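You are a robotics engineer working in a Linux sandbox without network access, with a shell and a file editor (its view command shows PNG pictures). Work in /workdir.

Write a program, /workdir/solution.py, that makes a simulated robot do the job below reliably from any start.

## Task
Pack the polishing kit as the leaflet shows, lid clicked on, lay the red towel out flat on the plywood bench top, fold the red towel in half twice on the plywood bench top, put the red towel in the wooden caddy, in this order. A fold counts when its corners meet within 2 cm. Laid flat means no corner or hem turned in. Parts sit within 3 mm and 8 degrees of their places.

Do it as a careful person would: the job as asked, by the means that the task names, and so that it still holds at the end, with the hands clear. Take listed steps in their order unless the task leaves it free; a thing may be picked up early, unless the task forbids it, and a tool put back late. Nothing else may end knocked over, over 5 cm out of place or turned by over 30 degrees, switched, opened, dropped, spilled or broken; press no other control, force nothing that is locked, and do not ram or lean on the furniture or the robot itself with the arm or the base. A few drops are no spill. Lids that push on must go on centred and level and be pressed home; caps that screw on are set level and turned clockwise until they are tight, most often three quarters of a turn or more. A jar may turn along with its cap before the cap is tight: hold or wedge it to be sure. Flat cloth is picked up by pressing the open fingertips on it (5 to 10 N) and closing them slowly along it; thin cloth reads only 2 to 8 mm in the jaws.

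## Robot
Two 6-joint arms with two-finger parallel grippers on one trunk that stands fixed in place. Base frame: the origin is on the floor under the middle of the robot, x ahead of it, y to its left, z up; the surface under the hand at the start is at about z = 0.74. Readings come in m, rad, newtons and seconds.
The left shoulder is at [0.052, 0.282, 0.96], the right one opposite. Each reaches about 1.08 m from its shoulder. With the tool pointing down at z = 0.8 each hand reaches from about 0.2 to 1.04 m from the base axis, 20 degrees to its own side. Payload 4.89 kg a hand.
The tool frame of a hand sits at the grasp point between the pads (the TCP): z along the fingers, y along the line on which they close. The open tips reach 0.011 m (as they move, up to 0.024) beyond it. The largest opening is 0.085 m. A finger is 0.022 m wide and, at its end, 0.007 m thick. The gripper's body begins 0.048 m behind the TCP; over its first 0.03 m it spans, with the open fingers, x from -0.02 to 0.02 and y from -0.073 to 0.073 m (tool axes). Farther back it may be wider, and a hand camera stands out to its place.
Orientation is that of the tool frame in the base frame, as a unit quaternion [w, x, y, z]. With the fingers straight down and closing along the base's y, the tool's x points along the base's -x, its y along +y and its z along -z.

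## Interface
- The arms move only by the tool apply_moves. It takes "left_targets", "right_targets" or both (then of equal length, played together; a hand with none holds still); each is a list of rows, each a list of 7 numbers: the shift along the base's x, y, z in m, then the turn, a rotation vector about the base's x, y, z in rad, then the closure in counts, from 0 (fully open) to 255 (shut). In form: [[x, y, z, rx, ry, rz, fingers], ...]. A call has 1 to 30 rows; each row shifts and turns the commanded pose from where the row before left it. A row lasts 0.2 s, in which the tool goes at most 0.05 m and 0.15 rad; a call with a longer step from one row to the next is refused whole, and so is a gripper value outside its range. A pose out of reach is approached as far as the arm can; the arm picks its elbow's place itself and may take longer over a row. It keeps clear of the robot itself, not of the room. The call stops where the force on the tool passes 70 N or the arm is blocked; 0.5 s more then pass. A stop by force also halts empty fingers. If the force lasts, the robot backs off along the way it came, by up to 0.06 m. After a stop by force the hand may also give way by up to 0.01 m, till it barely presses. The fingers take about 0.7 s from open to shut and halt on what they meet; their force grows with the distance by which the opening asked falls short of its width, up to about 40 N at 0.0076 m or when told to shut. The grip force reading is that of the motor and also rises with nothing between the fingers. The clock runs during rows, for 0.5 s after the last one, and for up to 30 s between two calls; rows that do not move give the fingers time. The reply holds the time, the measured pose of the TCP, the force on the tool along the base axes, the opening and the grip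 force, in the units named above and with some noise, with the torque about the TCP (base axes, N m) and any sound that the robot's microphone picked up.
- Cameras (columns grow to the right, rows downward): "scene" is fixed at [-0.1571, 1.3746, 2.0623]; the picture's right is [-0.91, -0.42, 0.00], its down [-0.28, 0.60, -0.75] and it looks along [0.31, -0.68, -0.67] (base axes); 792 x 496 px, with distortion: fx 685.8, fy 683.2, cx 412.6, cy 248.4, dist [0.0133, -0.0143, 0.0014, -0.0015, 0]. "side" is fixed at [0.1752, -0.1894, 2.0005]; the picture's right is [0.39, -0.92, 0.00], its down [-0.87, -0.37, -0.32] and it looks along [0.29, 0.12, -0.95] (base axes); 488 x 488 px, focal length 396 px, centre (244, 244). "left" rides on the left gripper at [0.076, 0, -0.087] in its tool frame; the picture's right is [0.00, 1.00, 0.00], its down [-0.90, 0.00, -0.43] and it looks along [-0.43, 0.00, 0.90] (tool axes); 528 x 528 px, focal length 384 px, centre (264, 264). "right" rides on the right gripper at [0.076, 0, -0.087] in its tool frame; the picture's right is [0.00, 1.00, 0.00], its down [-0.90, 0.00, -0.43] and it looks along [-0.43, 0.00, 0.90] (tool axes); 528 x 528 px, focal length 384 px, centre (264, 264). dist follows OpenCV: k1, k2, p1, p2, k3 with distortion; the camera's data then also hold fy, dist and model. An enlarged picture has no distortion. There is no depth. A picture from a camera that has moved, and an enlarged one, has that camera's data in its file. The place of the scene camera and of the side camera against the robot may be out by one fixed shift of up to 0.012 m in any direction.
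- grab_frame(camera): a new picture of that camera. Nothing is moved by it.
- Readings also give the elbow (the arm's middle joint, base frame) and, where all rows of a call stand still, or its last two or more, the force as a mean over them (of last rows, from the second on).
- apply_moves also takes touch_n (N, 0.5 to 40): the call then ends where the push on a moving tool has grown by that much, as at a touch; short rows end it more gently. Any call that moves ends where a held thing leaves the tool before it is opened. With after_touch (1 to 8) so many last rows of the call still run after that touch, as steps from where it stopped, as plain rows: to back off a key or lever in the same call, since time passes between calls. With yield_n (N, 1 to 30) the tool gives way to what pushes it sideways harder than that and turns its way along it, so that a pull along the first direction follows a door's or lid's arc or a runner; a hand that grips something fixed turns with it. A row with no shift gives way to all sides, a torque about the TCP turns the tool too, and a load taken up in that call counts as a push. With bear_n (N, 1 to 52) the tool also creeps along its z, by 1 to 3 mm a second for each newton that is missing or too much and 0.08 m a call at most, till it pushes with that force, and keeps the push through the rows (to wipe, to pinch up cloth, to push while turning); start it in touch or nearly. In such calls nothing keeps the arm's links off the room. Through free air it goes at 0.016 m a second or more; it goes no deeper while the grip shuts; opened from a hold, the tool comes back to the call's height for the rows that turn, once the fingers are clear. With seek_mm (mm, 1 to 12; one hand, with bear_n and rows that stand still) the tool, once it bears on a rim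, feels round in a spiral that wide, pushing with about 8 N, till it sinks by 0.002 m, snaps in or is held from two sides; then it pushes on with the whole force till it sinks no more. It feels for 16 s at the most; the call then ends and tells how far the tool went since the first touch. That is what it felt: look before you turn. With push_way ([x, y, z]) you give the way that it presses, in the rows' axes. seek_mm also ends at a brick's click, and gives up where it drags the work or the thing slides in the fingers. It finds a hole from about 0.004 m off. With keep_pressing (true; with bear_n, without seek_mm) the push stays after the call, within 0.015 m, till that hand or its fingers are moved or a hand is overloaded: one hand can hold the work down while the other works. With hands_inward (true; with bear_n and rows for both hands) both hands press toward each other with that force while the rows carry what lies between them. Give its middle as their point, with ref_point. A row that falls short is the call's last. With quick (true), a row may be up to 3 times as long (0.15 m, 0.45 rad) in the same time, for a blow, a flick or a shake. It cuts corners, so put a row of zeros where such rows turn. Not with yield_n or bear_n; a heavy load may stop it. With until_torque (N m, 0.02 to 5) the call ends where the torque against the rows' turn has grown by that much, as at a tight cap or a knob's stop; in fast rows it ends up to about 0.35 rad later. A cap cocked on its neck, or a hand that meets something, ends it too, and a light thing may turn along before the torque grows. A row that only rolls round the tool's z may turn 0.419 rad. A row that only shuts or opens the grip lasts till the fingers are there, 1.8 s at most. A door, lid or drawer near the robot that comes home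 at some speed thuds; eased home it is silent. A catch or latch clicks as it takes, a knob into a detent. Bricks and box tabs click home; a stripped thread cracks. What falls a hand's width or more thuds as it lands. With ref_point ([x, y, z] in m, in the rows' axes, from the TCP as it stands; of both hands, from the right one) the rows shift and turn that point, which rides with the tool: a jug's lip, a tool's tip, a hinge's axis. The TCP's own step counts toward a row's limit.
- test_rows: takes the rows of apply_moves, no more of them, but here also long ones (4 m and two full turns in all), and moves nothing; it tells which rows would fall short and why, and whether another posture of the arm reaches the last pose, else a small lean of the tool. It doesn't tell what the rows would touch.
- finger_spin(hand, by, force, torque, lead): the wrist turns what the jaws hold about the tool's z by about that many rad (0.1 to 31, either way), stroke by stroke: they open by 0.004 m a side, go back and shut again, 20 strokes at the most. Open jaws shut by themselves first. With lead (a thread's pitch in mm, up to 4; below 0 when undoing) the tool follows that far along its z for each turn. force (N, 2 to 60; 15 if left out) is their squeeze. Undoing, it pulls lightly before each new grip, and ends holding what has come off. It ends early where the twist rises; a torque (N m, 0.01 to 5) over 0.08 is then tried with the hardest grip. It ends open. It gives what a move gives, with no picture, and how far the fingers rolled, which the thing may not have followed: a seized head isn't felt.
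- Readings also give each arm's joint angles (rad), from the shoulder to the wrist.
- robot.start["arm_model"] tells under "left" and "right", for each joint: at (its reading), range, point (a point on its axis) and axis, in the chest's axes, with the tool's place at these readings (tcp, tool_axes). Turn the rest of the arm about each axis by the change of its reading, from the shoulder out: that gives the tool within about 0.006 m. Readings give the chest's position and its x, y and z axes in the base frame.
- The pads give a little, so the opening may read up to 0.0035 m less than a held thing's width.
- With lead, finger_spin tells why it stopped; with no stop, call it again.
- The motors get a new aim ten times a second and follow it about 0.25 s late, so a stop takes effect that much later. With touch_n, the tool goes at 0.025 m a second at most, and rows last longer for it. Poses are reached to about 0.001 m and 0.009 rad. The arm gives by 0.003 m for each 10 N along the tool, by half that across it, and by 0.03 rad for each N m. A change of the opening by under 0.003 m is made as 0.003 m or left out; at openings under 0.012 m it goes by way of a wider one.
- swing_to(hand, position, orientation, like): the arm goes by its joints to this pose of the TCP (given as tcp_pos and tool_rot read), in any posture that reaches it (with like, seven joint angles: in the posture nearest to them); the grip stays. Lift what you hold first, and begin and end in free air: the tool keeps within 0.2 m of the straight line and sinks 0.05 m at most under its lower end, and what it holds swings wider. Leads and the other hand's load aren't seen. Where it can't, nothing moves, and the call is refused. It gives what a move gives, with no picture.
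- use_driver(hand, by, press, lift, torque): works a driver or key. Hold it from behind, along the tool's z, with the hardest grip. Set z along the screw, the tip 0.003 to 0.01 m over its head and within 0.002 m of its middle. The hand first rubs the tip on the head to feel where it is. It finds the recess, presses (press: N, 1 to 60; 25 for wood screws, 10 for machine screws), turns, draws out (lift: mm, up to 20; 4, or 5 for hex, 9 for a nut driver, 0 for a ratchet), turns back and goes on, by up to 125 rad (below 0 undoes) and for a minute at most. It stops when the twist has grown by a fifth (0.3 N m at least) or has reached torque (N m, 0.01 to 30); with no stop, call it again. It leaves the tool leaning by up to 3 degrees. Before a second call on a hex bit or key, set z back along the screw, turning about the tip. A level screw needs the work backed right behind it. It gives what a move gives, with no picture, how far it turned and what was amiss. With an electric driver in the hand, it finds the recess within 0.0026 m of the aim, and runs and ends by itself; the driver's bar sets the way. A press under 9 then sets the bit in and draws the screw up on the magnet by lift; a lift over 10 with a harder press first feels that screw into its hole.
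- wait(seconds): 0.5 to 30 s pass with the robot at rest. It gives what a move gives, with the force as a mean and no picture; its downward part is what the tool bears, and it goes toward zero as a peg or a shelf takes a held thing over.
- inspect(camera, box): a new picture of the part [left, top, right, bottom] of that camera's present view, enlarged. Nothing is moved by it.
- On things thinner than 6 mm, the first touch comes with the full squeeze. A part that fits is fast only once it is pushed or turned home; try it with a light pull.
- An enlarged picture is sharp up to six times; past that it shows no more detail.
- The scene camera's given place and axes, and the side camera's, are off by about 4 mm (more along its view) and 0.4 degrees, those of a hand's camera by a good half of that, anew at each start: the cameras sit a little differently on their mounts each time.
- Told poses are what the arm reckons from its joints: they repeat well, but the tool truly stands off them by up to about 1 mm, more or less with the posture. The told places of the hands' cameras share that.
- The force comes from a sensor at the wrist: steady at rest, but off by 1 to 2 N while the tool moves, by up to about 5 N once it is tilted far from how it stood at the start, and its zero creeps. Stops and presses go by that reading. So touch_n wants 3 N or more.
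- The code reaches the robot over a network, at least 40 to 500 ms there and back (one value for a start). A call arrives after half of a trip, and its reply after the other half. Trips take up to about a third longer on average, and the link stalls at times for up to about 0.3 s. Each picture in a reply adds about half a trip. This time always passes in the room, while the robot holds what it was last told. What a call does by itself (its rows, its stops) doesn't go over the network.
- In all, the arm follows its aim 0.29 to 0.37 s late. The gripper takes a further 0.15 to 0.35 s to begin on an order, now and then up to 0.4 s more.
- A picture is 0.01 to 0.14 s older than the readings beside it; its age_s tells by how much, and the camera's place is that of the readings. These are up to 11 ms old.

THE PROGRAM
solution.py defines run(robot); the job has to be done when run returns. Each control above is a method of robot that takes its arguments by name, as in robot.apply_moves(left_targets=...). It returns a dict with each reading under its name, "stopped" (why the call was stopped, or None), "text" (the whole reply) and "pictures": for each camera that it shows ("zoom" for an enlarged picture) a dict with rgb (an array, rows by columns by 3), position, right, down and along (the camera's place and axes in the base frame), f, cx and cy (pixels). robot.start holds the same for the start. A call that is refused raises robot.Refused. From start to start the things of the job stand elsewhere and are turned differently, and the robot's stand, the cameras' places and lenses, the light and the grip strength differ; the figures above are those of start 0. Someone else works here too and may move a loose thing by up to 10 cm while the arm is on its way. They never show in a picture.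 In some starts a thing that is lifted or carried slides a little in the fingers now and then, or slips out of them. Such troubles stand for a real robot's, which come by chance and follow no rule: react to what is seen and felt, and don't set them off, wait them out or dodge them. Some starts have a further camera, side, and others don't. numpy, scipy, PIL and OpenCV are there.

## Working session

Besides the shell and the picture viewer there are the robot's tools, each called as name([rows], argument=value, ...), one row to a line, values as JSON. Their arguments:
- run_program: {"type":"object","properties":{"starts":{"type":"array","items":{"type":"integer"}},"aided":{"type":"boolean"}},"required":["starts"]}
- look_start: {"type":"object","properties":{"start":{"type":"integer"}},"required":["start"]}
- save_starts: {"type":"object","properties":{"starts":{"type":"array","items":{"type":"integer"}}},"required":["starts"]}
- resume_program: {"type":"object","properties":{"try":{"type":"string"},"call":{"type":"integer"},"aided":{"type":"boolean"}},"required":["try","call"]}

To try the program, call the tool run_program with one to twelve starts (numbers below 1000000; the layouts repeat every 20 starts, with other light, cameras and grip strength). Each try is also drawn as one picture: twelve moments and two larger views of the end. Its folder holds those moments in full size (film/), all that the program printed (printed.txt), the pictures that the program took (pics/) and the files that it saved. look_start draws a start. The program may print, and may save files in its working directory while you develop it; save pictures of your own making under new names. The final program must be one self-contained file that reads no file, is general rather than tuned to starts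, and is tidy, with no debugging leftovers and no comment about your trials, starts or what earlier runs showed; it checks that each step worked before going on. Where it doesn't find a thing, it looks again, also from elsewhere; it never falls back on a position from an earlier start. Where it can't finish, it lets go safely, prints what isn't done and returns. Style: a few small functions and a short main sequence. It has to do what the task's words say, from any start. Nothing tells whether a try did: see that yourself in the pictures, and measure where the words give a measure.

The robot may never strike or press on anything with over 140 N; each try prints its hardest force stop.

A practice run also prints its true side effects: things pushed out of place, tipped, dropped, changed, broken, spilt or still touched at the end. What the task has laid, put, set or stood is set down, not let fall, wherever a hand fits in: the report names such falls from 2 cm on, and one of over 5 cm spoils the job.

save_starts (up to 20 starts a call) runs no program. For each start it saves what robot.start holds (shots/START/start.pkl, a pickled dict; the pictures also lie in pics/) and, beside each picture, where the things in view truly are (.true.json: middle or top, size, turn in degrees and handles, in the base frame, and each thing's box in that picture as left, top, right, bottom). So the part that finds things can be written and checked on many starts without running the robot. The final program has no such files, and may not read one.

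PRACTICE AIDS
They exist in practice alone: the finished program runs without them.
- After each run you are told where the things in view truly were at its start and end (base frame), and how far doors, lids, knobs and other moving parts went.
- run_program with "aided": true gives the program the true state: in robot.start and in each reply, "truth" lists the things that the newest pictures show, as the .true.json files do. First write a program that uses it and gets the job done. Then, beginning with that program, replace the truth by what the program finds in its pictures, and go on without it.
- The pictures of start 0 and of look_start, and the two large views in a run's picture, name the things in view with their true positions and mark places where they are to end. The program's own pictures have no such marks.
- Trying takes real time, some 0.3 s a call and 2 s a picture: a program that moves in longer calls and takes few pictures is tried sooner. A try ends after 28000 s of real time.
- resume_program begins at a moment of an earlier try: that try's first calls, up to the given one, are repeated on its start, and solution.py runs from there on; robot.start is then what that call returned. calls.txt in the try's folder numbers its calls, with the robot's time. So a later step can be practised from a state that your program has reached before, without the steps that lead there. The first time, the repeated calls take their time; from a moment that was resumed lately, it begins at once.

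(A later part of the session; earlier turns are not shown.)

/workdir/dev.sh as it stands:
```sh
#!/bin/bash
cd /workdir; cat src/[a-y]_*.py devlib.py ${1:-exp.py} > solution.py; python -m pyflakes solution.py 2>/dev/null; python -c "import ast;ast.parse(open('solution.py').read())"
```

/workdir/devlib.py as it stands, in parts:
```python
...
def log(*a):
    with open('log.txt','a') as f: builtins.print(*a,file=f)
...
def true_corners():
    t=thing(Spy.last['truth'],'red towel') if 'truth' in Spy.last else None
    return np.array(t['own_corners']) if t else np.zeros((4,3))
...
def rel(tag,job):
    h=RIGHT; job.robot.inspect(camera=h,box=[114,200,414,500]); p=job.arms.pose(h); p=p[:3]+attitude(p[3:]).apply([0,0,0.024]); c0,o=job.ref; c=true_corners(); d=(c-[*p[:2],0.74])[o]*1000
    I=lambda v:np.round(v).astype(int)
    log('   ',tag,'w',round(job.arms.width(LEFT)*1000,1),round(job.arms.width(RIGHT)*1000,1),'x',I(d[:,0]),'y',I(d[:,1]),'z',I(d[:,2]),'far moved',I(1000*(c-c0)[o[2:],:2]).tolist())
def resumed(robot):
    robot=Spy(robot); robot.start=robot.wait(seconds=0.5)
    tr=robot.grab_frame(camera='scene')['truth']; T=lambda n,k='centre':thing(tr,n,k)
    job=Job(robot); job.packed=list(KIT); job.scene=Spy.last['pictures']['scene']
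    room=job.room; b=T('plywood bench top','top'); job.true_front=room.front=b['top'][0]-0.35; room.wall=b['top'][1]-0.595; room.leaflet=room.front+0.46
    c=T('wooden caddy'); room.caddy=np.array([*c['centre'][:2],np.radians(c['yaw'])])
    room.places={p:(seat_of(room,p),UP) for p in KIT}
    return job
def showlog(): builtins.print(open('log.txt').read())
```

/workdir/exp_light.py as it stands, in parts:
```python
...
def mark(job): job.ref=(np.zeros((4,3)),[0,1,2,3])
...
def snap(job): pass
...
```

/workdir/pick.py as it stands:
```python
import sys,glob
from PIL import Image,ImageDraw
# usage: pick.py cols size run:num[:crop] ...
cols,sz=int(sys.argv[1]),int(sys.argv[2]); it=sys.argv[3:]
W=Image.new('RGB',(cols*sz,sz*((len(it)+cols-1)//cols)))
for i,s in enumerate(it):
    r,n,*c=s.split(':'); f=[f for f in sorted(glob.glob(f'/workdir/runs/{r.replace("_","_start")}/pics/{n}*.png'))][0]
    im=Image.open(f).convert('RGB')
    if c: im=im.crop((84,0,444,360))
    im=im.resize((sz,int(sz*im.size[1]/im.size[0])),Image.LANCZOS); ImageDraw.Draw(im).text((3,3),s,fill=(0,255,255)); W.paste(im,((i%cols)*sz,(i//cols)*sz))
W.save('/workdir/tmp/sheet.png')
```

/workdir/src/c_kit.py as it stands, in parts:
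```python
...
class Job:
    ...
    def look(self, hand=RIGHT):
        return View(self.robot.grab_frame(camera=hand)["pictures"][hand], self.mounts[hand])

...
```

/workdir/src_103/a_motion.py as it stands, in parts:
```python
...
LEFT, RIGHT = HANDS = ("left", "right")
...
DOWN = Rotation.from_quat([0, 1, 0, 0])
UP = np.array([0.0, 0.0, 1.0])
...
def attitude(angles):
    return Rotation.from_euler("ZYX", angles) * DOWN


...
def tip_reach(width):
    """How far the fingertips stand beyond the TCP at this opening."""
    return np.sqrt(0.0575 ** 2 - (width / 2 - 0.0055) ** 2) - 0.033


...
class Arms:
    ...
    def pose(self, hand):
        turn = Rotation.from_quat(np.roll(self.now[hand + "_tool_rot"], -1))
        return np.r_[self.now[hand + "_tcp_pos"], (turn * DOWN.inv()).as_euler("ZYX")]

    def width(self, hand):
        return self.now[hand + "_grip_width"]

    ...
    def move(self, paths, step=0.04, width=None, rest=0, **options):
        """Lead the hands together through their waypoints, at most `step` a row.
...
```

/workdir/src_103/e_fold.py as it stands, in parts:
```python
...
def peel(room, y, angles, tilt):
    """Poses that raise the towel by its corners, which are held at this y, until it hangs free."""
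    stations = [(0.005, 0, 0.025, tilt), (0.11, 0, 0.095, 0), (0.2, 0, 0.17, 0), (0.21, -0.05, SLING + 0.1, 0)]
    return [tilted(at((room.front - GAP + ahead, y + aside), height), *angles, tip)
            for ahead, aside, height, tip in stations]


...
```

View /workdir/tmp/sheet.png

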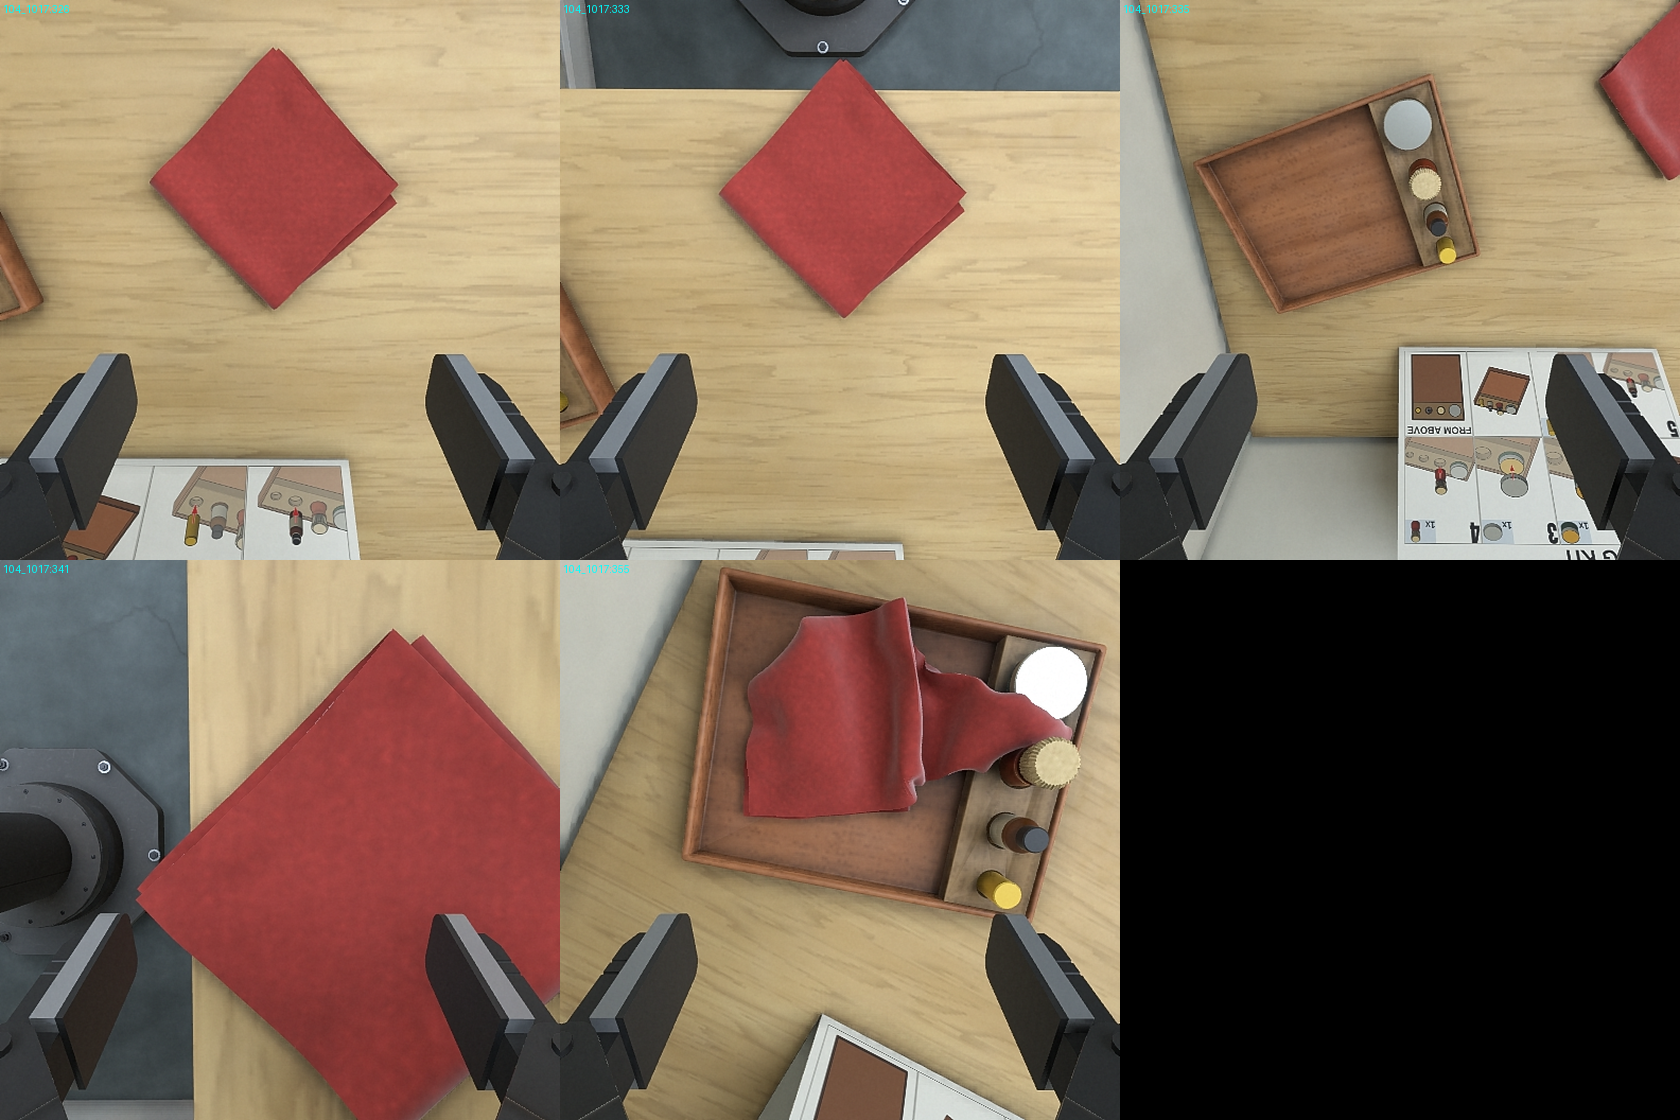

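View /workdir/runs/104_start1017/film/10_663s.png

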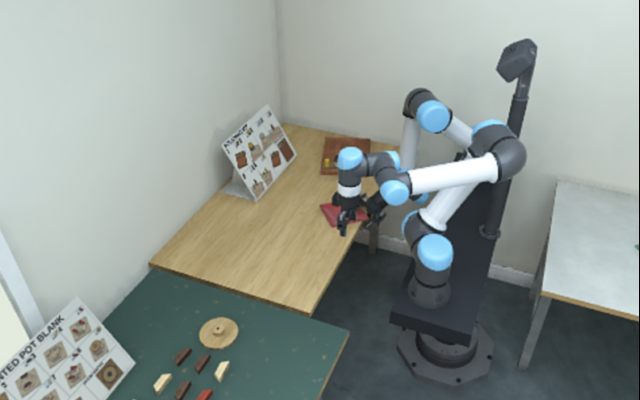

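```bash
cd /workdir; cat > exp_r.py <<'E'
def begin(job): pass
def run(robot):
    job=resumed(robot); arms=job.arms
    mark(job); p=arms.pose(RIGHT); log('pose',p, 'w',arms.width(RIGHT), 'front',job.room.front); log(true_corners())
    rel('shut',job); snap(job,0.3); job.look()
    arms.asked[RIGHT]=0.0
    tip=p[:3]+attitude(p[3:]).apply([0,0,tip_reach(0)]); log('tip',tip)
    R=attitude(p[3:]); along=R.apply(UP); tilt=np.arctan2(along[0],-along[2]); base=(Rotation.from_rotvec([0,tilt,0])*R*DOWN.inv()).as_euler('ZYX'); log('tilt',tilt,base)
    poses=peel(job.room,tip[1],base[:2],tilt)
    for i,q in enumerate(poses):
        arms.move({RIGHT:[q]},step=0.015); rel('peel%d'%i,job); snap(job,0.4)
    showlog()
E
./dev.sh exp_r.py
```

```text
(no output)
```

resume_program(try="104_start1017", call=296, aided=true)

```text
start 1017: the program ran to its end; ended at 688 s after 18 calls; force stops 0; side effects: shop towel is still touched; picture: runs/105_start1017/film.png
truly, at the start (base frame, m): wooden caddy middle [0.683, -0.376, 0.755], turned 18.0 degrees; wax tin middle [0.778, -0.049, 0.755], turned -3.0 degrees; round waxing brush middle [0.584, -0.07, 0.776], turned -38.0 degrees; phial of polish middle [0.485, -0.049, 0.776], turned -170.0 degrees; carnauba stick middle [0.6, -0.148, 0.765], turned -24.0 degrees; tin lid middle [0.693, -0.005, 0.745], turned 99.0 degrees; red towel middle [0.629, 0.244, 0.744], its own corners [[0.595, 0.209, 0.742], [0.524, 0.039, 0.741], [0.621, 0.285, 0.742], [0.746, 0.443, 0.741]], 68% lying open; plywood bench top top [0.79, 0.015, 0.74], turned -90.0 degrees; wooden caddy top [0.694, -0.411, 0.745], turned 18.0 degrees
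truly, at the end (base frame, m): wooden caddy middle [0.682, -0.376, 0.755], turned 18.0 degrees; wax tin middle [0.574, -0.294, 0.767], turned 1.0 degrees; round waxing brush middle [0.633, -0.274, 0.788], turned -26.0 degrees; phial of polish middle [0.685, -0.257, 0.788], turned -170.0 degrees; carnauba stick middle [0.731, -0.242, 0.777], turned -20.0 degrees; tin lid middle [0.574, -0.294, 0.779], turned 99.0 degrees; red towel middle [0.646, -0.013, 0.916], its own corners [[0.646, -0.009, 1.06], [0.645, -0.004, 1.043], [0.527, -0.057, 0.77], [0.647, -0.014, 1.061]], 14% lying open; plywood bench top top [0.79, 0.015, 0.74], turned -90.0 degrees; wooden caddy top [0.693, -0.412, 0.745], turned 18.0 degrees; leaflet middle [1.02, -0.098, 0.873], turned -91.0 degrees
pose [ 0.4197  0.0309  0.766  -1.3047  0.2963  0.7409] w 0.0028 front 0.44000000000000006
[[0.422 0.041 0.764]
 [0.431 0.047 0.752]
 [0.419 0.049 0.74 ]
 [0.421 0.036 0.766]]
    shut w 85.2 2.8 x [-13 -15 -12  -3] y [-4  9  1  7] z [26  0 24 12] far moved [[0, 0], [0, 0]]
      hang [[2, 10, 24], [11, 16, 12], [-1, 18, 0], [1, 5, 26]]
tip [0.4341 0.0402 0.7489]
tilt 0.7001596602765596 [-1.5663  0.3956  0.0017]
    peel0 w 85.2 2.4 x [-13 -22 -13  -3] y [-4  9  2  7] z [40 -1 38 26] far moved [[6, 0], [7, -1]]
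      hang [[2, 11, 38], [12, 16, 26], [-8, 18, -1], [2, 5, 40]]
    peel1 w 85.2 2.4 x [   0 -128    0   -1] y [-4  7  1  6] z [116  -1 115  98] far moved [[125, 1], [115, 0]]
      hang [[-1, 11, 115], [-1, 16, 98], [-128, 17, -1], [0, 6, 116]]
    peel2 w 85.2 2.4 x [   1 -190    0   -1] y [-4 -5  1  7] z [191   1 190 173] far moved [[214, 0], [204, 0]]
      hang [[0, 10, 190], [-1, 16, 173], [-190, 4, 1], [1, 5, 191]]
    peel3 w 85.2 2.4 x [   1 -120    0   -1] y [ -3 -39   2   7] z [321  30 320 303] far moved [[224, -50], [214, -51]]
      hang [[0, 11, 320], [-1, 16, 303], [-122, -43, 32], [1, 6, 321]]
```

```bash
cd /workdir; ls runs/105_start1017/pics | grep png | tr '\n' ' '; python pick.py 3 560 $(ls runs/105_start1017/pics | grep png | grep -v "^000" | sed -n '3,8p' | sed 's/_.*//; s/^/105_1017:/')
```

```text
348_scene.png 349_scene.png 350_zoom.png 351_zoom.png 352_right.png 354_zoom.png 355_zoom.png 357_zoom.png 358_zoom.png 360_zoom.png 361_zoom.png 363_zoom.png 364_zoom.png 
```

View /workdir/tmp/sheet.png

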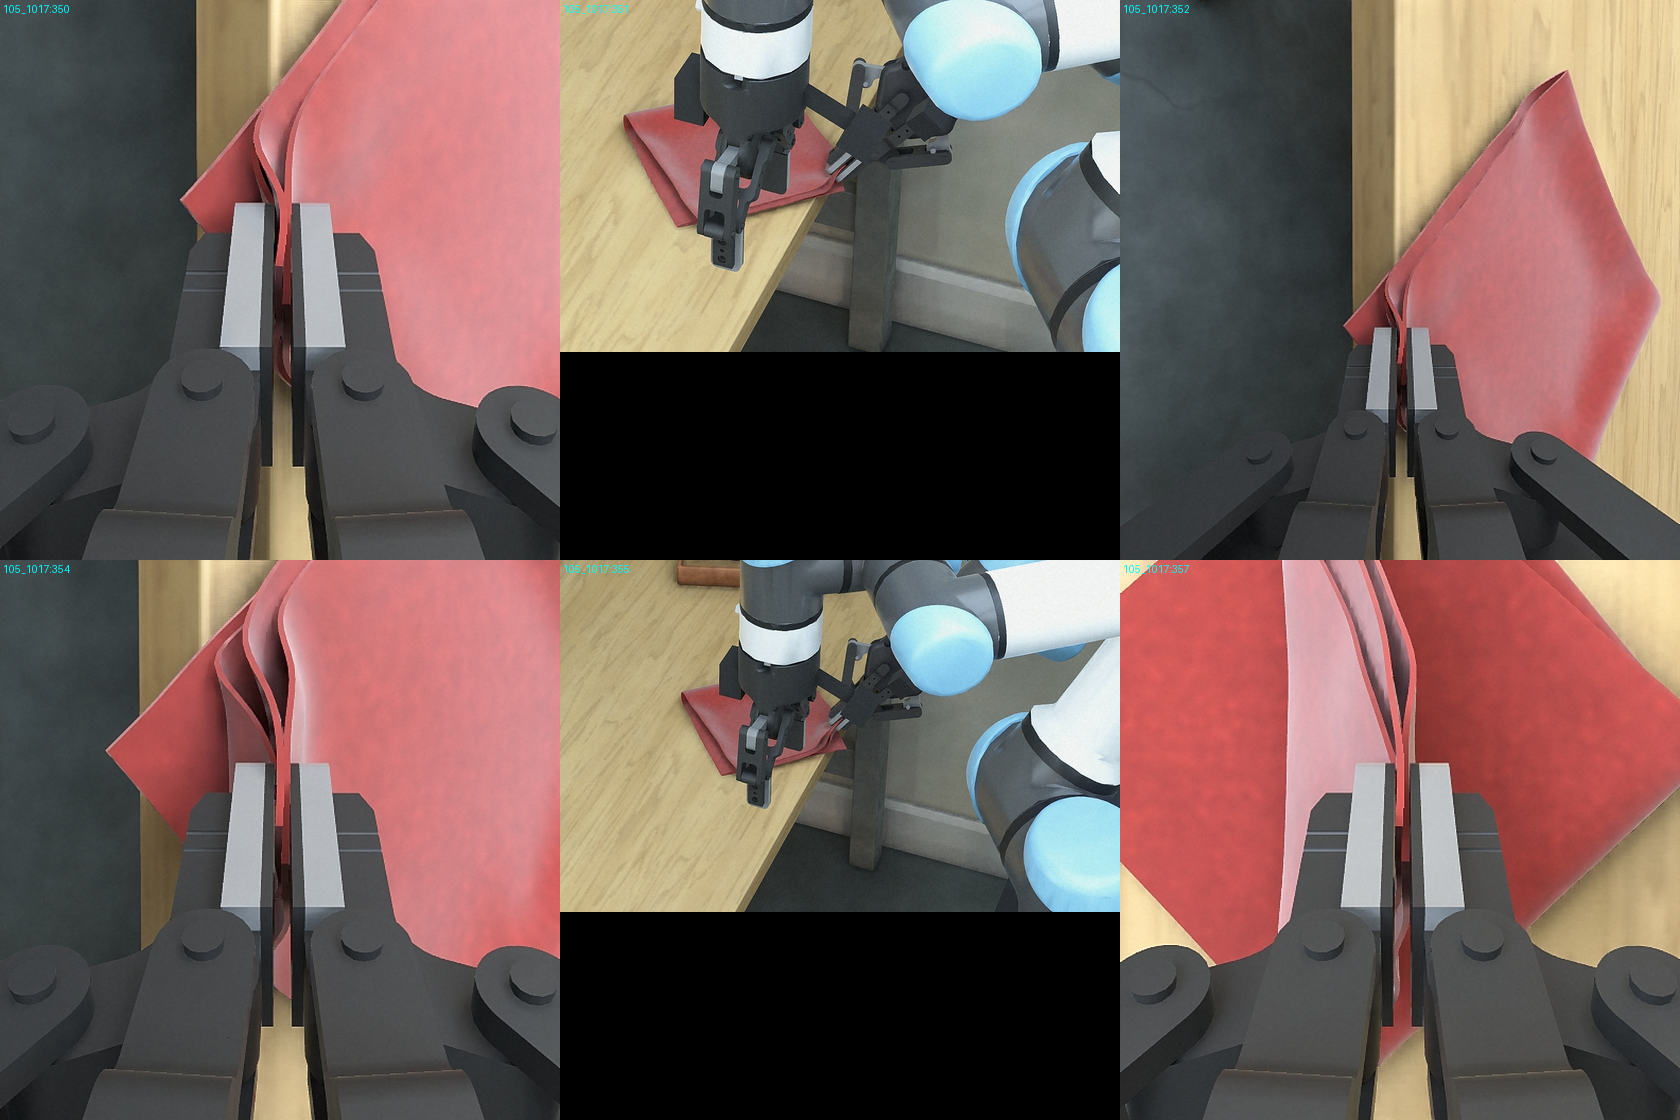

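```bash
cd /workdir; for d in runs/082_* runs/083_* runs/09[1-7]_*; do [ -f $d/log.txt ] && grep -q " stow " $d/log.txt && { echo "$d $(grep ' stow ' $d/log.txt | tail -1 | cut -d' ' -f3-)"; grep -A12 " stow " $d/log.txt | grep -E "shut|hang w" | cut -c1-100; }; done | head -120
```

```text
runs/082_start21 0.002 [-0.72 -0.69] [-0.84 -0.2   0.15]
    shut w 84.7 4.4 x [-16 -15  -9  -7] y [ 1  4 -1  4] z [25 22 15 12] far moved [[2, 0], [2, 0]]
runs/082_start22 0.000 [-0.78  0.63] [ 0.83  0.4  -0.16]
    shut w 85.3 4.3 x [-23 -22 -17 -15] y [-2 -2  1  2] z [22 23 17 15] far moved [[2, 0], [2, -1]]
runs/082_start24 -0.003 [-0.89 -0.45] [-1.17 -0.4   0.16]
    shut w 85.2 4.1 x [-19 -17 -13 -10] y [-2  5  0  5] z [21 18 15 13] far moved [[2, 0], [0, 1]]
runs/082_start25 0.002 [-0.74 -0.68] [-0.83  0.   -0.15]
    shut w 85.3 4.1 x [-22 -21 -13  -8] y [ 1  0 -5 -1] z [20 20 13 10] far moved [[1, 0], [1, 0]]
runs/082_start27 0.010 [0.71 0.7 ] [-0.8  0.  -0.3]
    shut w 84.8 3.9 x [-20 -18 -17 -16] y [-2  1  4  4] z [26 23 21 19] far moved [[5, 0], [5, 0]]
runs/082_start29 -0.006 [ 0.8 -0.6] [ 0.86  0.4  -0.16]
    shut w 85.3 4.0 x [-19 -18 -14 -13] y [-3  0  2  3] z [21 19 15 14] far moved [[4, 0], [3, 0]]
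runs/082_start30 -0.003 [ 0.8 -0.6] [ 0.89  0.2  -0.15]
    shut w 85.2 4.3 x [-17 -16 -12 -11] y [-2  1 -3 -2] z [30 26 21 19] far moved [[5, 0], [6, 0]]
runs/082_start32 -0.003 [-0.85 -0.53] [-0.98 -0.2  -0.15]
    shut w 85.2 4.0 x [-19 -16 -13 -11] y [-2  3  3  6] z [24 20 17 15] far moved [[3, 0], [3, 0]]
runs/082_start37 -0.004 [ 0.88 -0.47] [1.08 0.4  0.  ]
    shut w 84.8 4.3 x [-17 -18 -11 -10] y [-4  0 -2  0] z [29 28 18 16] far moved [[4, -1], [4, 0]]
runs/082_start39 0.001 [-0.93  0.38] [ 1.12  0.4  -0.16]
    shut w 85.3 4.3 x [-21 -18 -12 -10] y [ 1  5 -2  3] z [22 18 13 12] far moved [[2, 1], [2, 1]]
runs/082_start40 0.006 [0.78 0.62] [-0.87 -0.2  -0.15]
    shut w 85.2 4.0 x [-16 -17 -12 -10] y [ 0 -1  3  6] z [26 28 19 16] far moved [[5, -1], [5, -1]]
runs/083_start26 0.007 [-0.74 -0.67] [-0.84  0.    0.  ]
    shut w 85.2 4.0 x [-22 -21 -17 -14] y [-1  0  7 10] z [23 20 17 15] far moved [[4, 0], [2, 0]]
runs/083_start28 0.009 [-0.85  0.52] [ 1.02  0.   -0.3 ]
    shut w 85.3 4.0 x [-18 -15 -15 -14] y [-4  0  4  6] z [19 16 15 14] far moved [[3, 0], [4, -1]]
runs/083_start31 0.005 [0.97 0.24] [1.84 0.2  0.15]
    shut w 85.1 4.4 x [-17 -18 -13 -11] y [-3 -2  0  0] z [30 30 23 19] far moved [[7, 0], [7, -1]]
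runs/083_start33 0.010 [0.71 0.71] [-0.79  0.   -0.3 ]
    shut w 84.8 4.5 x [-19 -19 -15 -16] y [-2  3  3  5] z [24 20 20 19] far moved [[3, 0], [5, 1]]
runs/083_start34 0.010 [0.95 0.32] [-1.25  0.   -0.3 ]
    shut w 85.1 4.5 x [-18 -16 -12  -9] y [-3  3 -2  2] z [25 22 16 15] far moved [[3, 0], [2, 0]]
runs/083_start35 0.010 [0.85 0.53] [-1.02  0.   -0.3 ]
    shut w 85.3 4.4 x [-21 -21 -15 -14] y [-2  2  1  3] z [22 21 16 15] far moved [[1, 0], [1, 0]]
runs/083_start36 0.010 [0.98 0.21] [-1.36 -0.   -0.3 ]
    shut w 85.2 4.4 x [-18 -17 -14 -12] y [-2  3  1  4] z [26 24 20 17] far moved [[5, 0], [5, 1]]
runs/083_start38 -0.002 [-0.66 -0.75] [-0.73 -0.   -0.3 ]
    shut w 85.1 4.3 x [-25 -25 -19 -18] y [0 2 5 7] z [24 22 18 16] far moved [[3, 1], [3, 0]]
runs/083_start58 -0.002 [-0.66 -0.75] [-0.72  0.   -0.3 ]
    shut w 85.1 4.3 x [-15 -14 -13 -12] y [-6  5 -1  3] z [17 15 14 13] far moved [[2, 1], [3, 1]]
runs/091_start100 0.006 [0.77 0.63] [-0.86 -0.2  -0.15] 0.700
runs/091_start101 0.002 [-0.73 -0.68] [-0.85 -0.2   0.15] 0.800
runs/091_start103 0.001 [-0.83  0.55] [ 0.92  0.4  -0.16] 1.000
runs/091_start104 -0.003 [-0.9  -0.43] [-1.19 -0.4   0.16] 1.000
runs/091_start105 0.004 [-0.74 -0.67] [-0.84  0.   -0.15] 1.000
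runs/091_start109 -0.006 [ 0.8 -0.6] [ 0.86  0.4  -0.16] 1.000
runs/091_start112 -0.003 [-0.83 -0.55] [-1.05 -0.4   0.16] 1.000
runs/091_start113 0.010 [0.73 0.68] [-0.82  0.   -0.3 ] 0.900
runs/091_start114 0.010 [0.95 0.32] [-1.25  0.   -0.3 ] 0.800
runs/091_start118 -0.002 [-0.66 -0.75] [-0.72  0.   -0.3 ] 1.000
runs/091_start119 0.001 [-0.93  0.38] [ 1.12  0.4  -0.16] 1.000
runs/097_start120 0.006 [0.79 0.62] [-0.91  0.   -0.3 ] 0.800
runs/097_start122 -0.002 [-0.63 -0.78] [-0.68  0.   -0.3 ] 0.800
runs/097_start126 0.007 [-0.74 -0.68] [-0.83  0.    0.  ] 1.000
runs/097_start127 0.010 [0.73 0.68] [-0.82  0.   -0.3 ] 1.000
runs/097_start128 0.009 [-0.85  0.52] [ 1.02  0.   -0.3 ] 1.000
runs/097_start130 -0.003 [ 0.8 -0.6] [ 0.89  0.2  -0.15] 0.700
runs/097_start131 0.005 [0.97 0.23] [1.83 0.2  0.15] 0.700
runs/097_start133 0.010 [0.7  0.71] [-0.78  0.   -0.3 ] 0.900
runs/097_start134 0.010 [0.95 0.32] [-1.25  0.   -0.3 ] 0.800
runs/097_start135 0.010 [0.86 0.52] [-1.03 -0.   -0.3 ] 0.900
runs/097_start136 0.010 [0.97 0.22] [-1.35  0.   -0.3 ] 0.800
runs/097_start137 -0.004 [ 0.89 -0.46] [1.09 0.4  0.  ] 0.700
```

```bash
cd /workdir; python pick.py 4 450 104_1011:233 104_1011:261 104_1011:269 104_1011:284 104_1011:294 104_1011:295 104_1011:296 104_1011:302 104_1011:303 104_1011:312 104_1011:336 104_1011:350; sed -n 195,300p runs/104_start1011/calls.txt | awk '{printf "%s:%s:%s ", $1,$2,substr($4,1,4)}'; grep -h "shut w" runs/08[23]_*/log.txt | awk '{print $3,$4}' | sort -n | tr '\n' ';'
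```

```text
195:461.9:test 196:462.4:test 197:462.8:test 198:463.3:test 199:463.9:test 200:464.4:test 201:468.1:appl 202:472.4:appl 203:472.8:grab 204:473.5:grab 205:474.4:grab 206:478.7:appl 207:483.5:appl 208:485.6:appl 209:492.7:appl 210:494.9:appl 211:495.3:grab 212:496.1:grab 213:498.5:appl 214:500.8:appl 215:502.7:appl 216:504.7:appl 217:506.4:appl 218:510.7:appl 219:514.8:appl 220:515.2:grab 221:519.4:appl 222:521.0:appl 223:523.2:appl 224:528.9:appl 225:530.6:appl 226:535.0:appl 227:535.4:grab 228:539.5:appl 229:541.2:appl 230:543.5:appl 231:546.0:appl 232:547.7:appl 233:551.5:appl 234:552.1:grab 235:556.2:appl 236:557.9:appl 237:560.1:appl 238:561.4:appl 239:563.0:appl 240:567.0:appl 241:567.5:grab 242:568.4:test 243:568.9:test 244:569.4:test 245:569.8:test 246:570.2:test 247:570.6:test 248:574.3:appl 249:578.9:appl 250:579.5:grab 251:580.2:grab 252:580.9:grab 253:585.9:appl 254:590.6:appl 255:592.8:appl 256:599.9:appl 257:602.3:appl 258:602.7:grab 259:603.6:grab 260:606.1:appl 261:609.1:appl 262:611.0:appl 263:613.1:appl 264:614.7:appl 265:619.1:appl 266:623.2:appl 267:623.6:grab 268:628.0:appl 269:629.6:appl 270:631.9:appl 271:638.9:appl 272:640.4:appl 273:642.0:appl 274:646.3:appl 275:646.8:grab 276:650.1:appl 277:651.9:appl 278:654.2:appl 279:657.9:appl 280:659.5:appl 281:662.6:appl 282:663.0:grab 283:667.3:appl 284:667.8:grab 285:670.5:test 286:670.9:test 287:671.3:test 288:671.7:test 289:676.0:appl 290:676.5:grab 291:681.5:appl 292:686.0:appl 293:688.1:appl 294:695.2:appl 295:702.2:appl 296:704.2:appl 297:711.3:appl 298:713.3:appl 299:715.2:appl 300:717.4:appl 1.6 1.9;1.7 1.7;1.7 1.7;1.7 1.9;1.7 2.0;1.7 2.0;1.7 2.0;1.7 2.0;1.9 1.5;1.9 1.6;1.9 1.9;2.0 1.5;2.0 1.6;2.0 2.0;2.0 2.0;2.0 2.0;2.0 2.0;2.1 2.1;2.1 2.1;2.1 2.1;2.2 1.4;2.3 2.3;2.3 3.1;2.3 3.1;2.3 3.3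;2.4 2.4;2.4 2.4;2.4 2.4;2.4 2.7;2.4 3.1;2.5 3.1;2.6 2.6;2.7 3.2;2.8 2.8;2.9 2.3;2.9 2.9;2.9 3.1;2.9 3.2;2.9 3.3;2.9 3.6;3.6 2.5;84.7 4.4;84.8 3.9;84.8 4.3;84.8 4.5;85.1 4.3;85.1 4.3;85.1 4.4;85.1 4.5;85.1 85.1;85.2 4.0;85.2 4.0;85.2 4.0;85.2 4.1;85.2 4.3;85.2 4.4;85.3 4.0;85.3 4.0;85.3 4.1;85.3 4.3;85.3 4.3;85.3 4.4;
```

View /workdir/tmp/sheet.png

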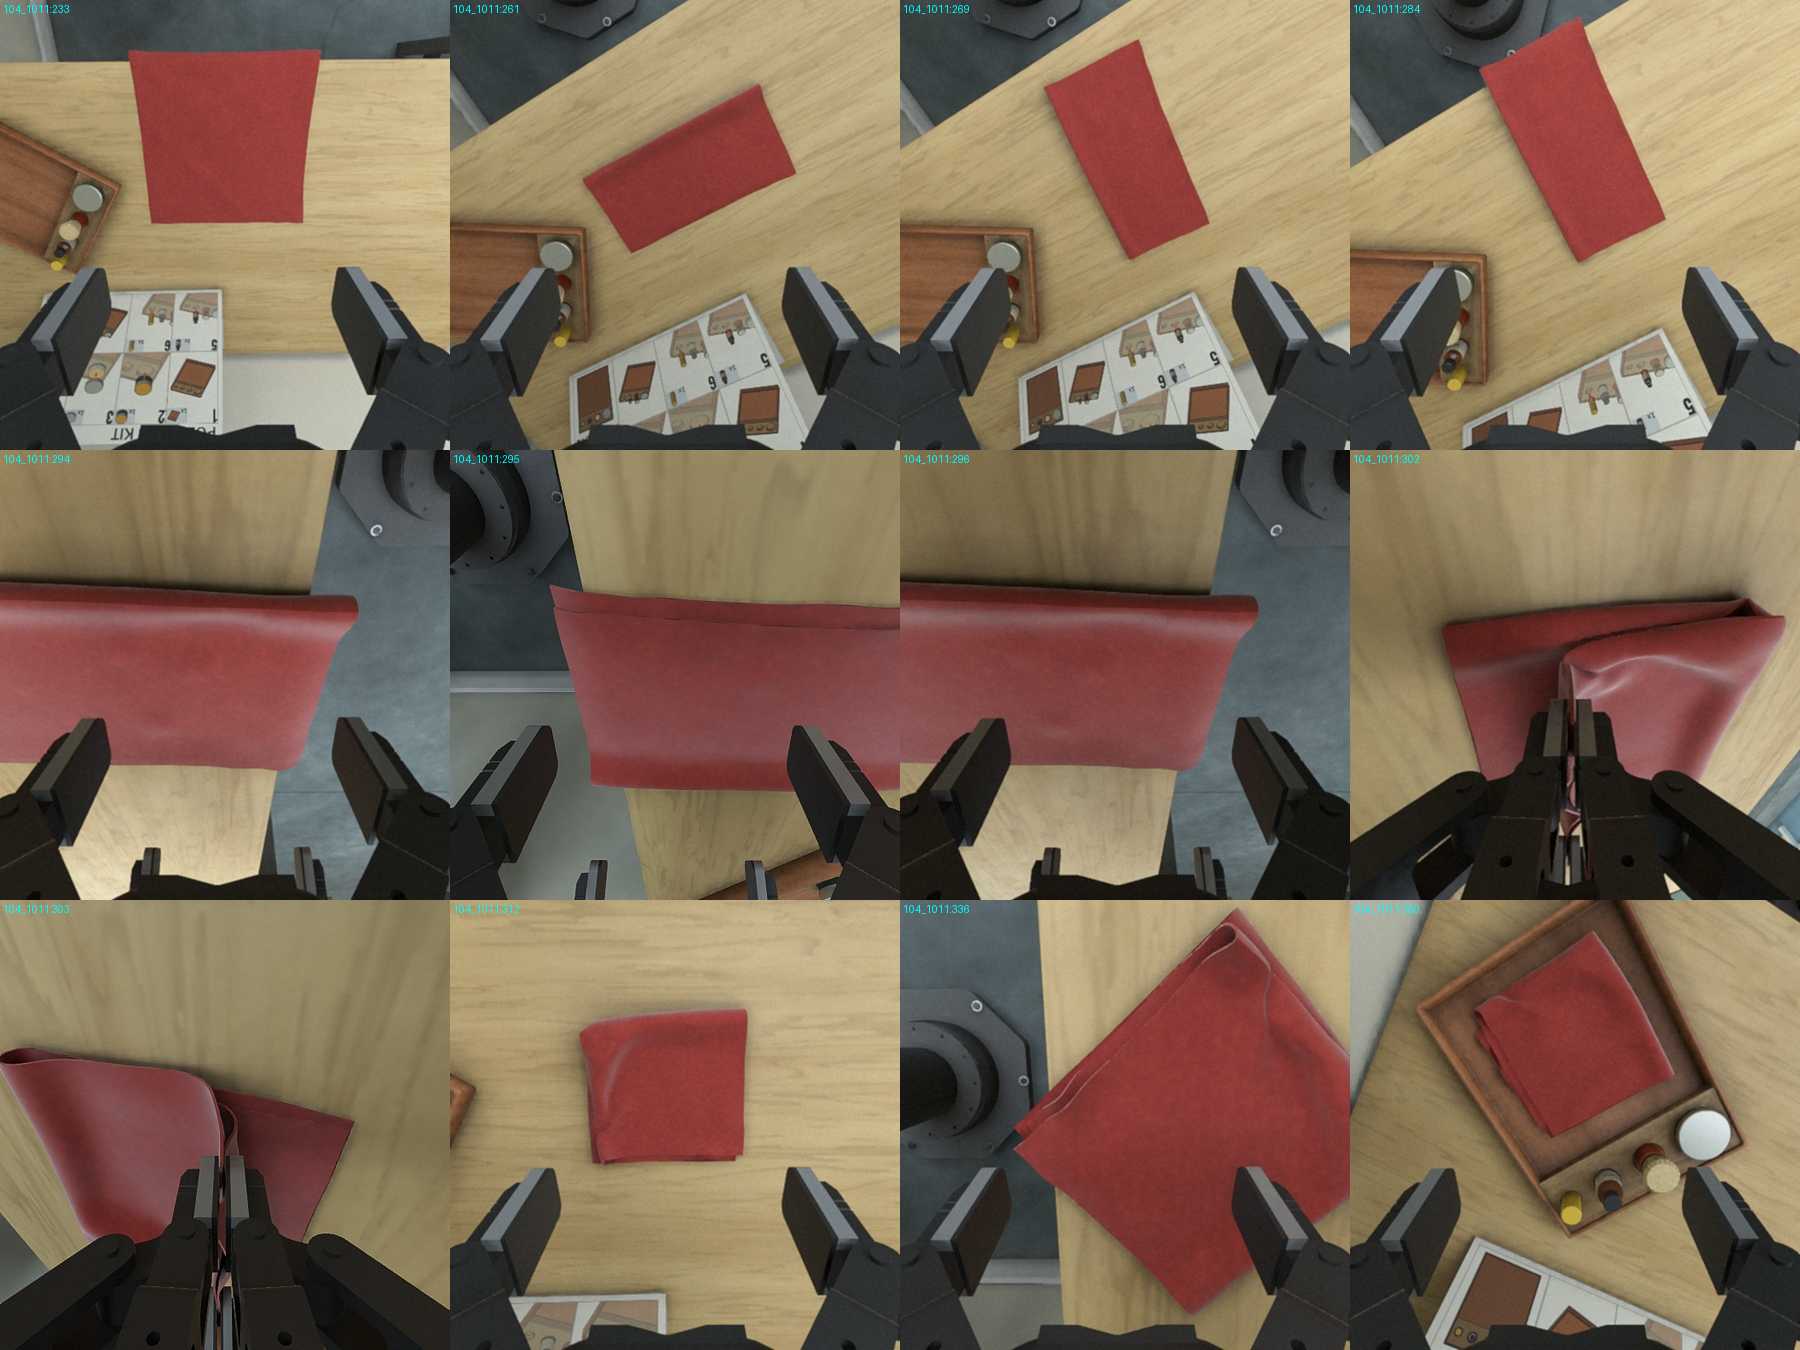

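```bash
cd /workdir; cat tmp/gs.py; python tmp/gs.py 097; python tmp/gs.py 091; python pick.py 4 450 104_1011:243 104_1011:244 104_1011:252 104_1011:253 104_1012:000_left; cat runs/097_start120/log.txt | grep -v track | tail -32 | cut -c1-170
```

```text
import glob,re,sys,numpy as np
for r in sorted(sum((glob.glob(f'/workdir/runs/{p}*') for p in sys.argv[1:]),[])):
    L=open(r+'/log.txt').read().split('\n')
    g=lambda k:[re.search(r'GAP (.*)',l).group(1).replace(', ',',') for l in L if k in l and 'GAP' in l]
    f1,f2,t=g('FOLDS 1'),g('FOLDS 2'),g('TRAY')
    if t: print(r[-11:].replace('start',''),'F1',f1[0],'| F2',f2[0],'| pre',f2[-1],'| T',t[0])
97_120 F1 7 [[7,2],[2,-2]] | F2 10 [[-2,7],[6,9],[4,8]] | pre 11 [[-4,-5],[-11,-1],[-9,-3]] | T 5 [[2,3],[2,5],[-2,4]]
97_122 F1 3 [[2,1],[3,-1]] | F2 11 [[-1,2],[9,7],[4,6]] | pre 11 [[0,-2],[-11,2],[-7,-1]] | T 9 [[3,1],[-3,-3],[6,1]]
97_126 F1 5 [[-2,0],[-5,-1]] | F2 7 [[1,-2],[-1,1],[-5,3]] | pre 7 [[1,1],[0,-2],[0,-6]] | T 10 [[1,4],[3,4],[10,3]]
97_127 F1 2 [[2,0],[0,-1]] | F2 8 [[0,2],[5,7],[2,7]] | pre 8 [[-2,0],[-8,-1],[-7,-2]] | T 7 [[-2,0],[0,4],[-6,5]]
97_128 F1 3 [[2,0],[-3,-1]] | F2 4 [[-1,2],[2,1],[-1,4]] | pre 4 [[-1,-2],[-2,1],[-2,-3]] | T 8 [[1,-1],[4,-1],[4,-7]]
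97_130 F1 2 [[0,0],[-2,-1]] | F2 11 [[1,1],[11,0],[8,4]] | pre 11 [[-1,0],[-8,8],[-8,2]] | T 9 [[-1,-4],[-3,-9],[-4,-4]]
97_131 F1 3 [[1,1],[1,-3]] | F2 5 [[0,1],[3,4],[1,4]] | pre 5 [[-1,-1],[-4,-2],[-4,-3]] | T 3 [[1,1],[2,-2],[0,1]]
97_133 F1 5 [[0,1],[3,-4]] | F2 9 [[0,1],[6,7],[6,6]] | pre 9 [[-1,0],[-9,-1],[-8,0]] | T 7 [[-3,0],[-1,6],[-5,5]]
97_134 F1 4 [[-1,3],[-4,-1]] | F2 9 [[-2,-2],[7,-1],[4,4]] | pre 9 [[2,0],[-5,6],[-6,-1]] | T 9 [[-3,-1],[3,-3],[-2,5]]
97_135 F1 3 [[2,0],[3,-1]] | F2 8 [[0,2],[5,7],[2,4]] | pre 8 [[-1,-1],[-8,-2],[-5,-2]] | T 9 [[-1,1],[-6,5],[3,4]]
97_136 F1 7 [[7,0],[-1,-4]] | F2 11 [[1,6],[4,10],[2,11]] | pre 10 [[-4,-4],[-9,-4],[-9,-6]] | T 13 [[1,5],[4,10],[-2,13]]
97_137 F1 5 [[5,2],[-4,-2]] | F2 9 [[-2,5],[7,3],[4,7]] | pre 8 [[-6,2],[-2,-5],[-7,-2]] | T 8 [[4,0],[5,-7],[3,-1]]
91_100 F1 10 [[-8,-1],[-10,-3]] | F2 16 [[0,-8],[-1,-3],[-7,7]] | pre 17 [[5,5],[2,1],[-1,-11]] | T 18 [[-3,-13],[-4,-8],[-12,3]]
91_101 F1 4 [[3,2],[1,-4]] | F2 7 [[-1,3],[-2,6],[-4,6]] | pre 7 [[-1,-3],[-2,-6],[-2,-7]] | T 8 [[-1,-1],[3,-1],[7,-1]]
91_103 F1 3 [[3,1],[0,-2]] | F2 7 [[0,3],[0,6],[-1,7]] | pre 8 [[-2,-4],[-5,-6],[-5,-7]] | T 7 [[-2,0],[-4,-3],[-3,-7]]
91_104 F1 6 [[6,2],[-1,-3]] | F2 11 [[-2,6],[0,8],[-1,11]] | pre 11 [[-3,-5],[-6,-6],[-7,-9]] | T 7 [[1,-3],[1,-3],[5,-5]]
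91_105 F1 3 [[2,1],[3,-2]] | F2 7 [[0,1],[1,7],[0,6]] | pre 8 [[-2,-1],[-7,-5],[-5,-5]] | T 9 [[-3,0],[0,0],[6,1]]
91_109 F1 3 [[3,-1],[0,2]] | F2 8 [[1,3],[6,6],[0,7]] | pre 8 [[-2,-1],[-8,-1],[-4,-6]] | T 7 [[1,0],[-2,-4],[-2,3]]
91_112 F1 7 [[-7,1],[-5,-1]] | F2 12 [[-1,-8],[-1,-1],[-5,4]] | pre 11 [[5,4],[1,0],[1,-7]] | T 11 [[2,9],[2,6],[11,3]]
91_113 F1 9 [[-9,-1],[-8,1]] | F2 11 [[0,-9],[2,-4],[-3,2]] | pre 11 [[6,6],[1,4],[0,-4]] | T 13 [[-1,-10],[-1,-6],[-10,0]]
91_114 F1 8 [[-5,-1],[-8,-3]] | F2 11 [[4,-6],[1,-5],[-1,4]] | pre 11 [[3,3],[3,6],[-2,-4]] | T 16 [[-3,-4],[-5,-2],[-5,12]]
91_118 F1 5 [[-5,-1],[0,-2]] | F2 12 [[1,-4],[2,7],[0,8]] | pre 11 [[2,4],[-6,-3],[-5,-5]] | T 8 [[1,7],[2,4],[8,4]]
91_119 F1 7 [[2,0],[6,-4]] | F2 10 [[0,2],[6,9],[5,4]] | pre 9 [[-1,-2],[-9,-3],[-6,-1]] | T 6 [[0,-2],[-6,-2],[-1,-3]]
#271 spread open 1.000 top 10 box 325x323 fill 0.948 area 0.939 diag 466 457
#280 spread open 1.000 top 5 box 324x321 fill 0.973 area 0.955 diag 462 465
#283 FOLDS 0 open 1.000 top 5 box 328x326 fill 0.966 area 0.973 diag 462 465
#290 slid open 1.000 top 5 box 330x330 fill 0.945 area 0.969 diag 459 464
#290 overhang [18.3 20. ] true [  20.   18. -100. -100.]
#296 fold -0.300 0.700 (0.3, 0)
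#299 near 0.909 [-9.1 -2. ]
#300 near 0.911 [-4.  6.]
#301 front [-0.  1.]
#307 corner 0.863 [-2.7 -5.6]
#308 corner 0.913 [-4.   7.4]
#308 true [-3.7 -5. ] [-1.   6.5]
#316 FOLDS 1 open 0.510 top 13 box 329x163 fill 0.950 area 0.482 GAP 7 [[7, 2], [2, -2]]
#323 FOLDS 1 open 0.510 top 13 box 329x163 fill 0.948 area 0.481 GAP 7 [[-1, 7], [2, 2]]
#330 slid open 0.510 top 13 box 335x165 fill 0.935 area 0.488 GAP 6 [[-1, 6], [1, 2]]
#330 overhang [22.2 19.3] true [  17.   16. -100. -100.]
#338 fold -0.300 0.600 (-0.3, -0.3)
#341 near 0.869 [-2.4  0.6]
#342 near 0.885 [-3.8  3.8]
#343 front [1.5 1. ]
#349 corner 0.816 [-0.  13.8]
#350 corner 0.915 [-7.8 12. ]
#350 true [ -1.3 163.1] [-37.2  -0.4]
#358 FOLDS 2 open 0.260 top 20 box 171x167 fill 0.941 area 0.255 GAP 10 [[-2, 7], [6, 9], [4, 8]]
#366 FOLDS 2 open 0.270 top 20 box 169x167 fill 0.960 area 0.256 GAP 10 [[-3, -5], [-10, -2], [-8, -3]]
#366 diamond [114.5  -7.7] [1.   0.04]
#373 FOLDS 2 open 0.270 top 20 box 170x169 fill 0.950 area 0.259 GAP 11 [[-4, -5], [-11, -1], [-9, -3]]
#373 diamond [-0.5 -0.3] [1.   0.01]
#378 stow 0.006 [0.79 0.62] [-0.91  0.   -0.3 ] 0.800
#380 front [0.5 0.5]
#391 TRAY open 0.260 top 20 box 175x167 fill 0.936 area 0.259 GAP 5 [[2, 3], [2, 5], [-2, 4]]
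#391 [-72.6  39.3]
```

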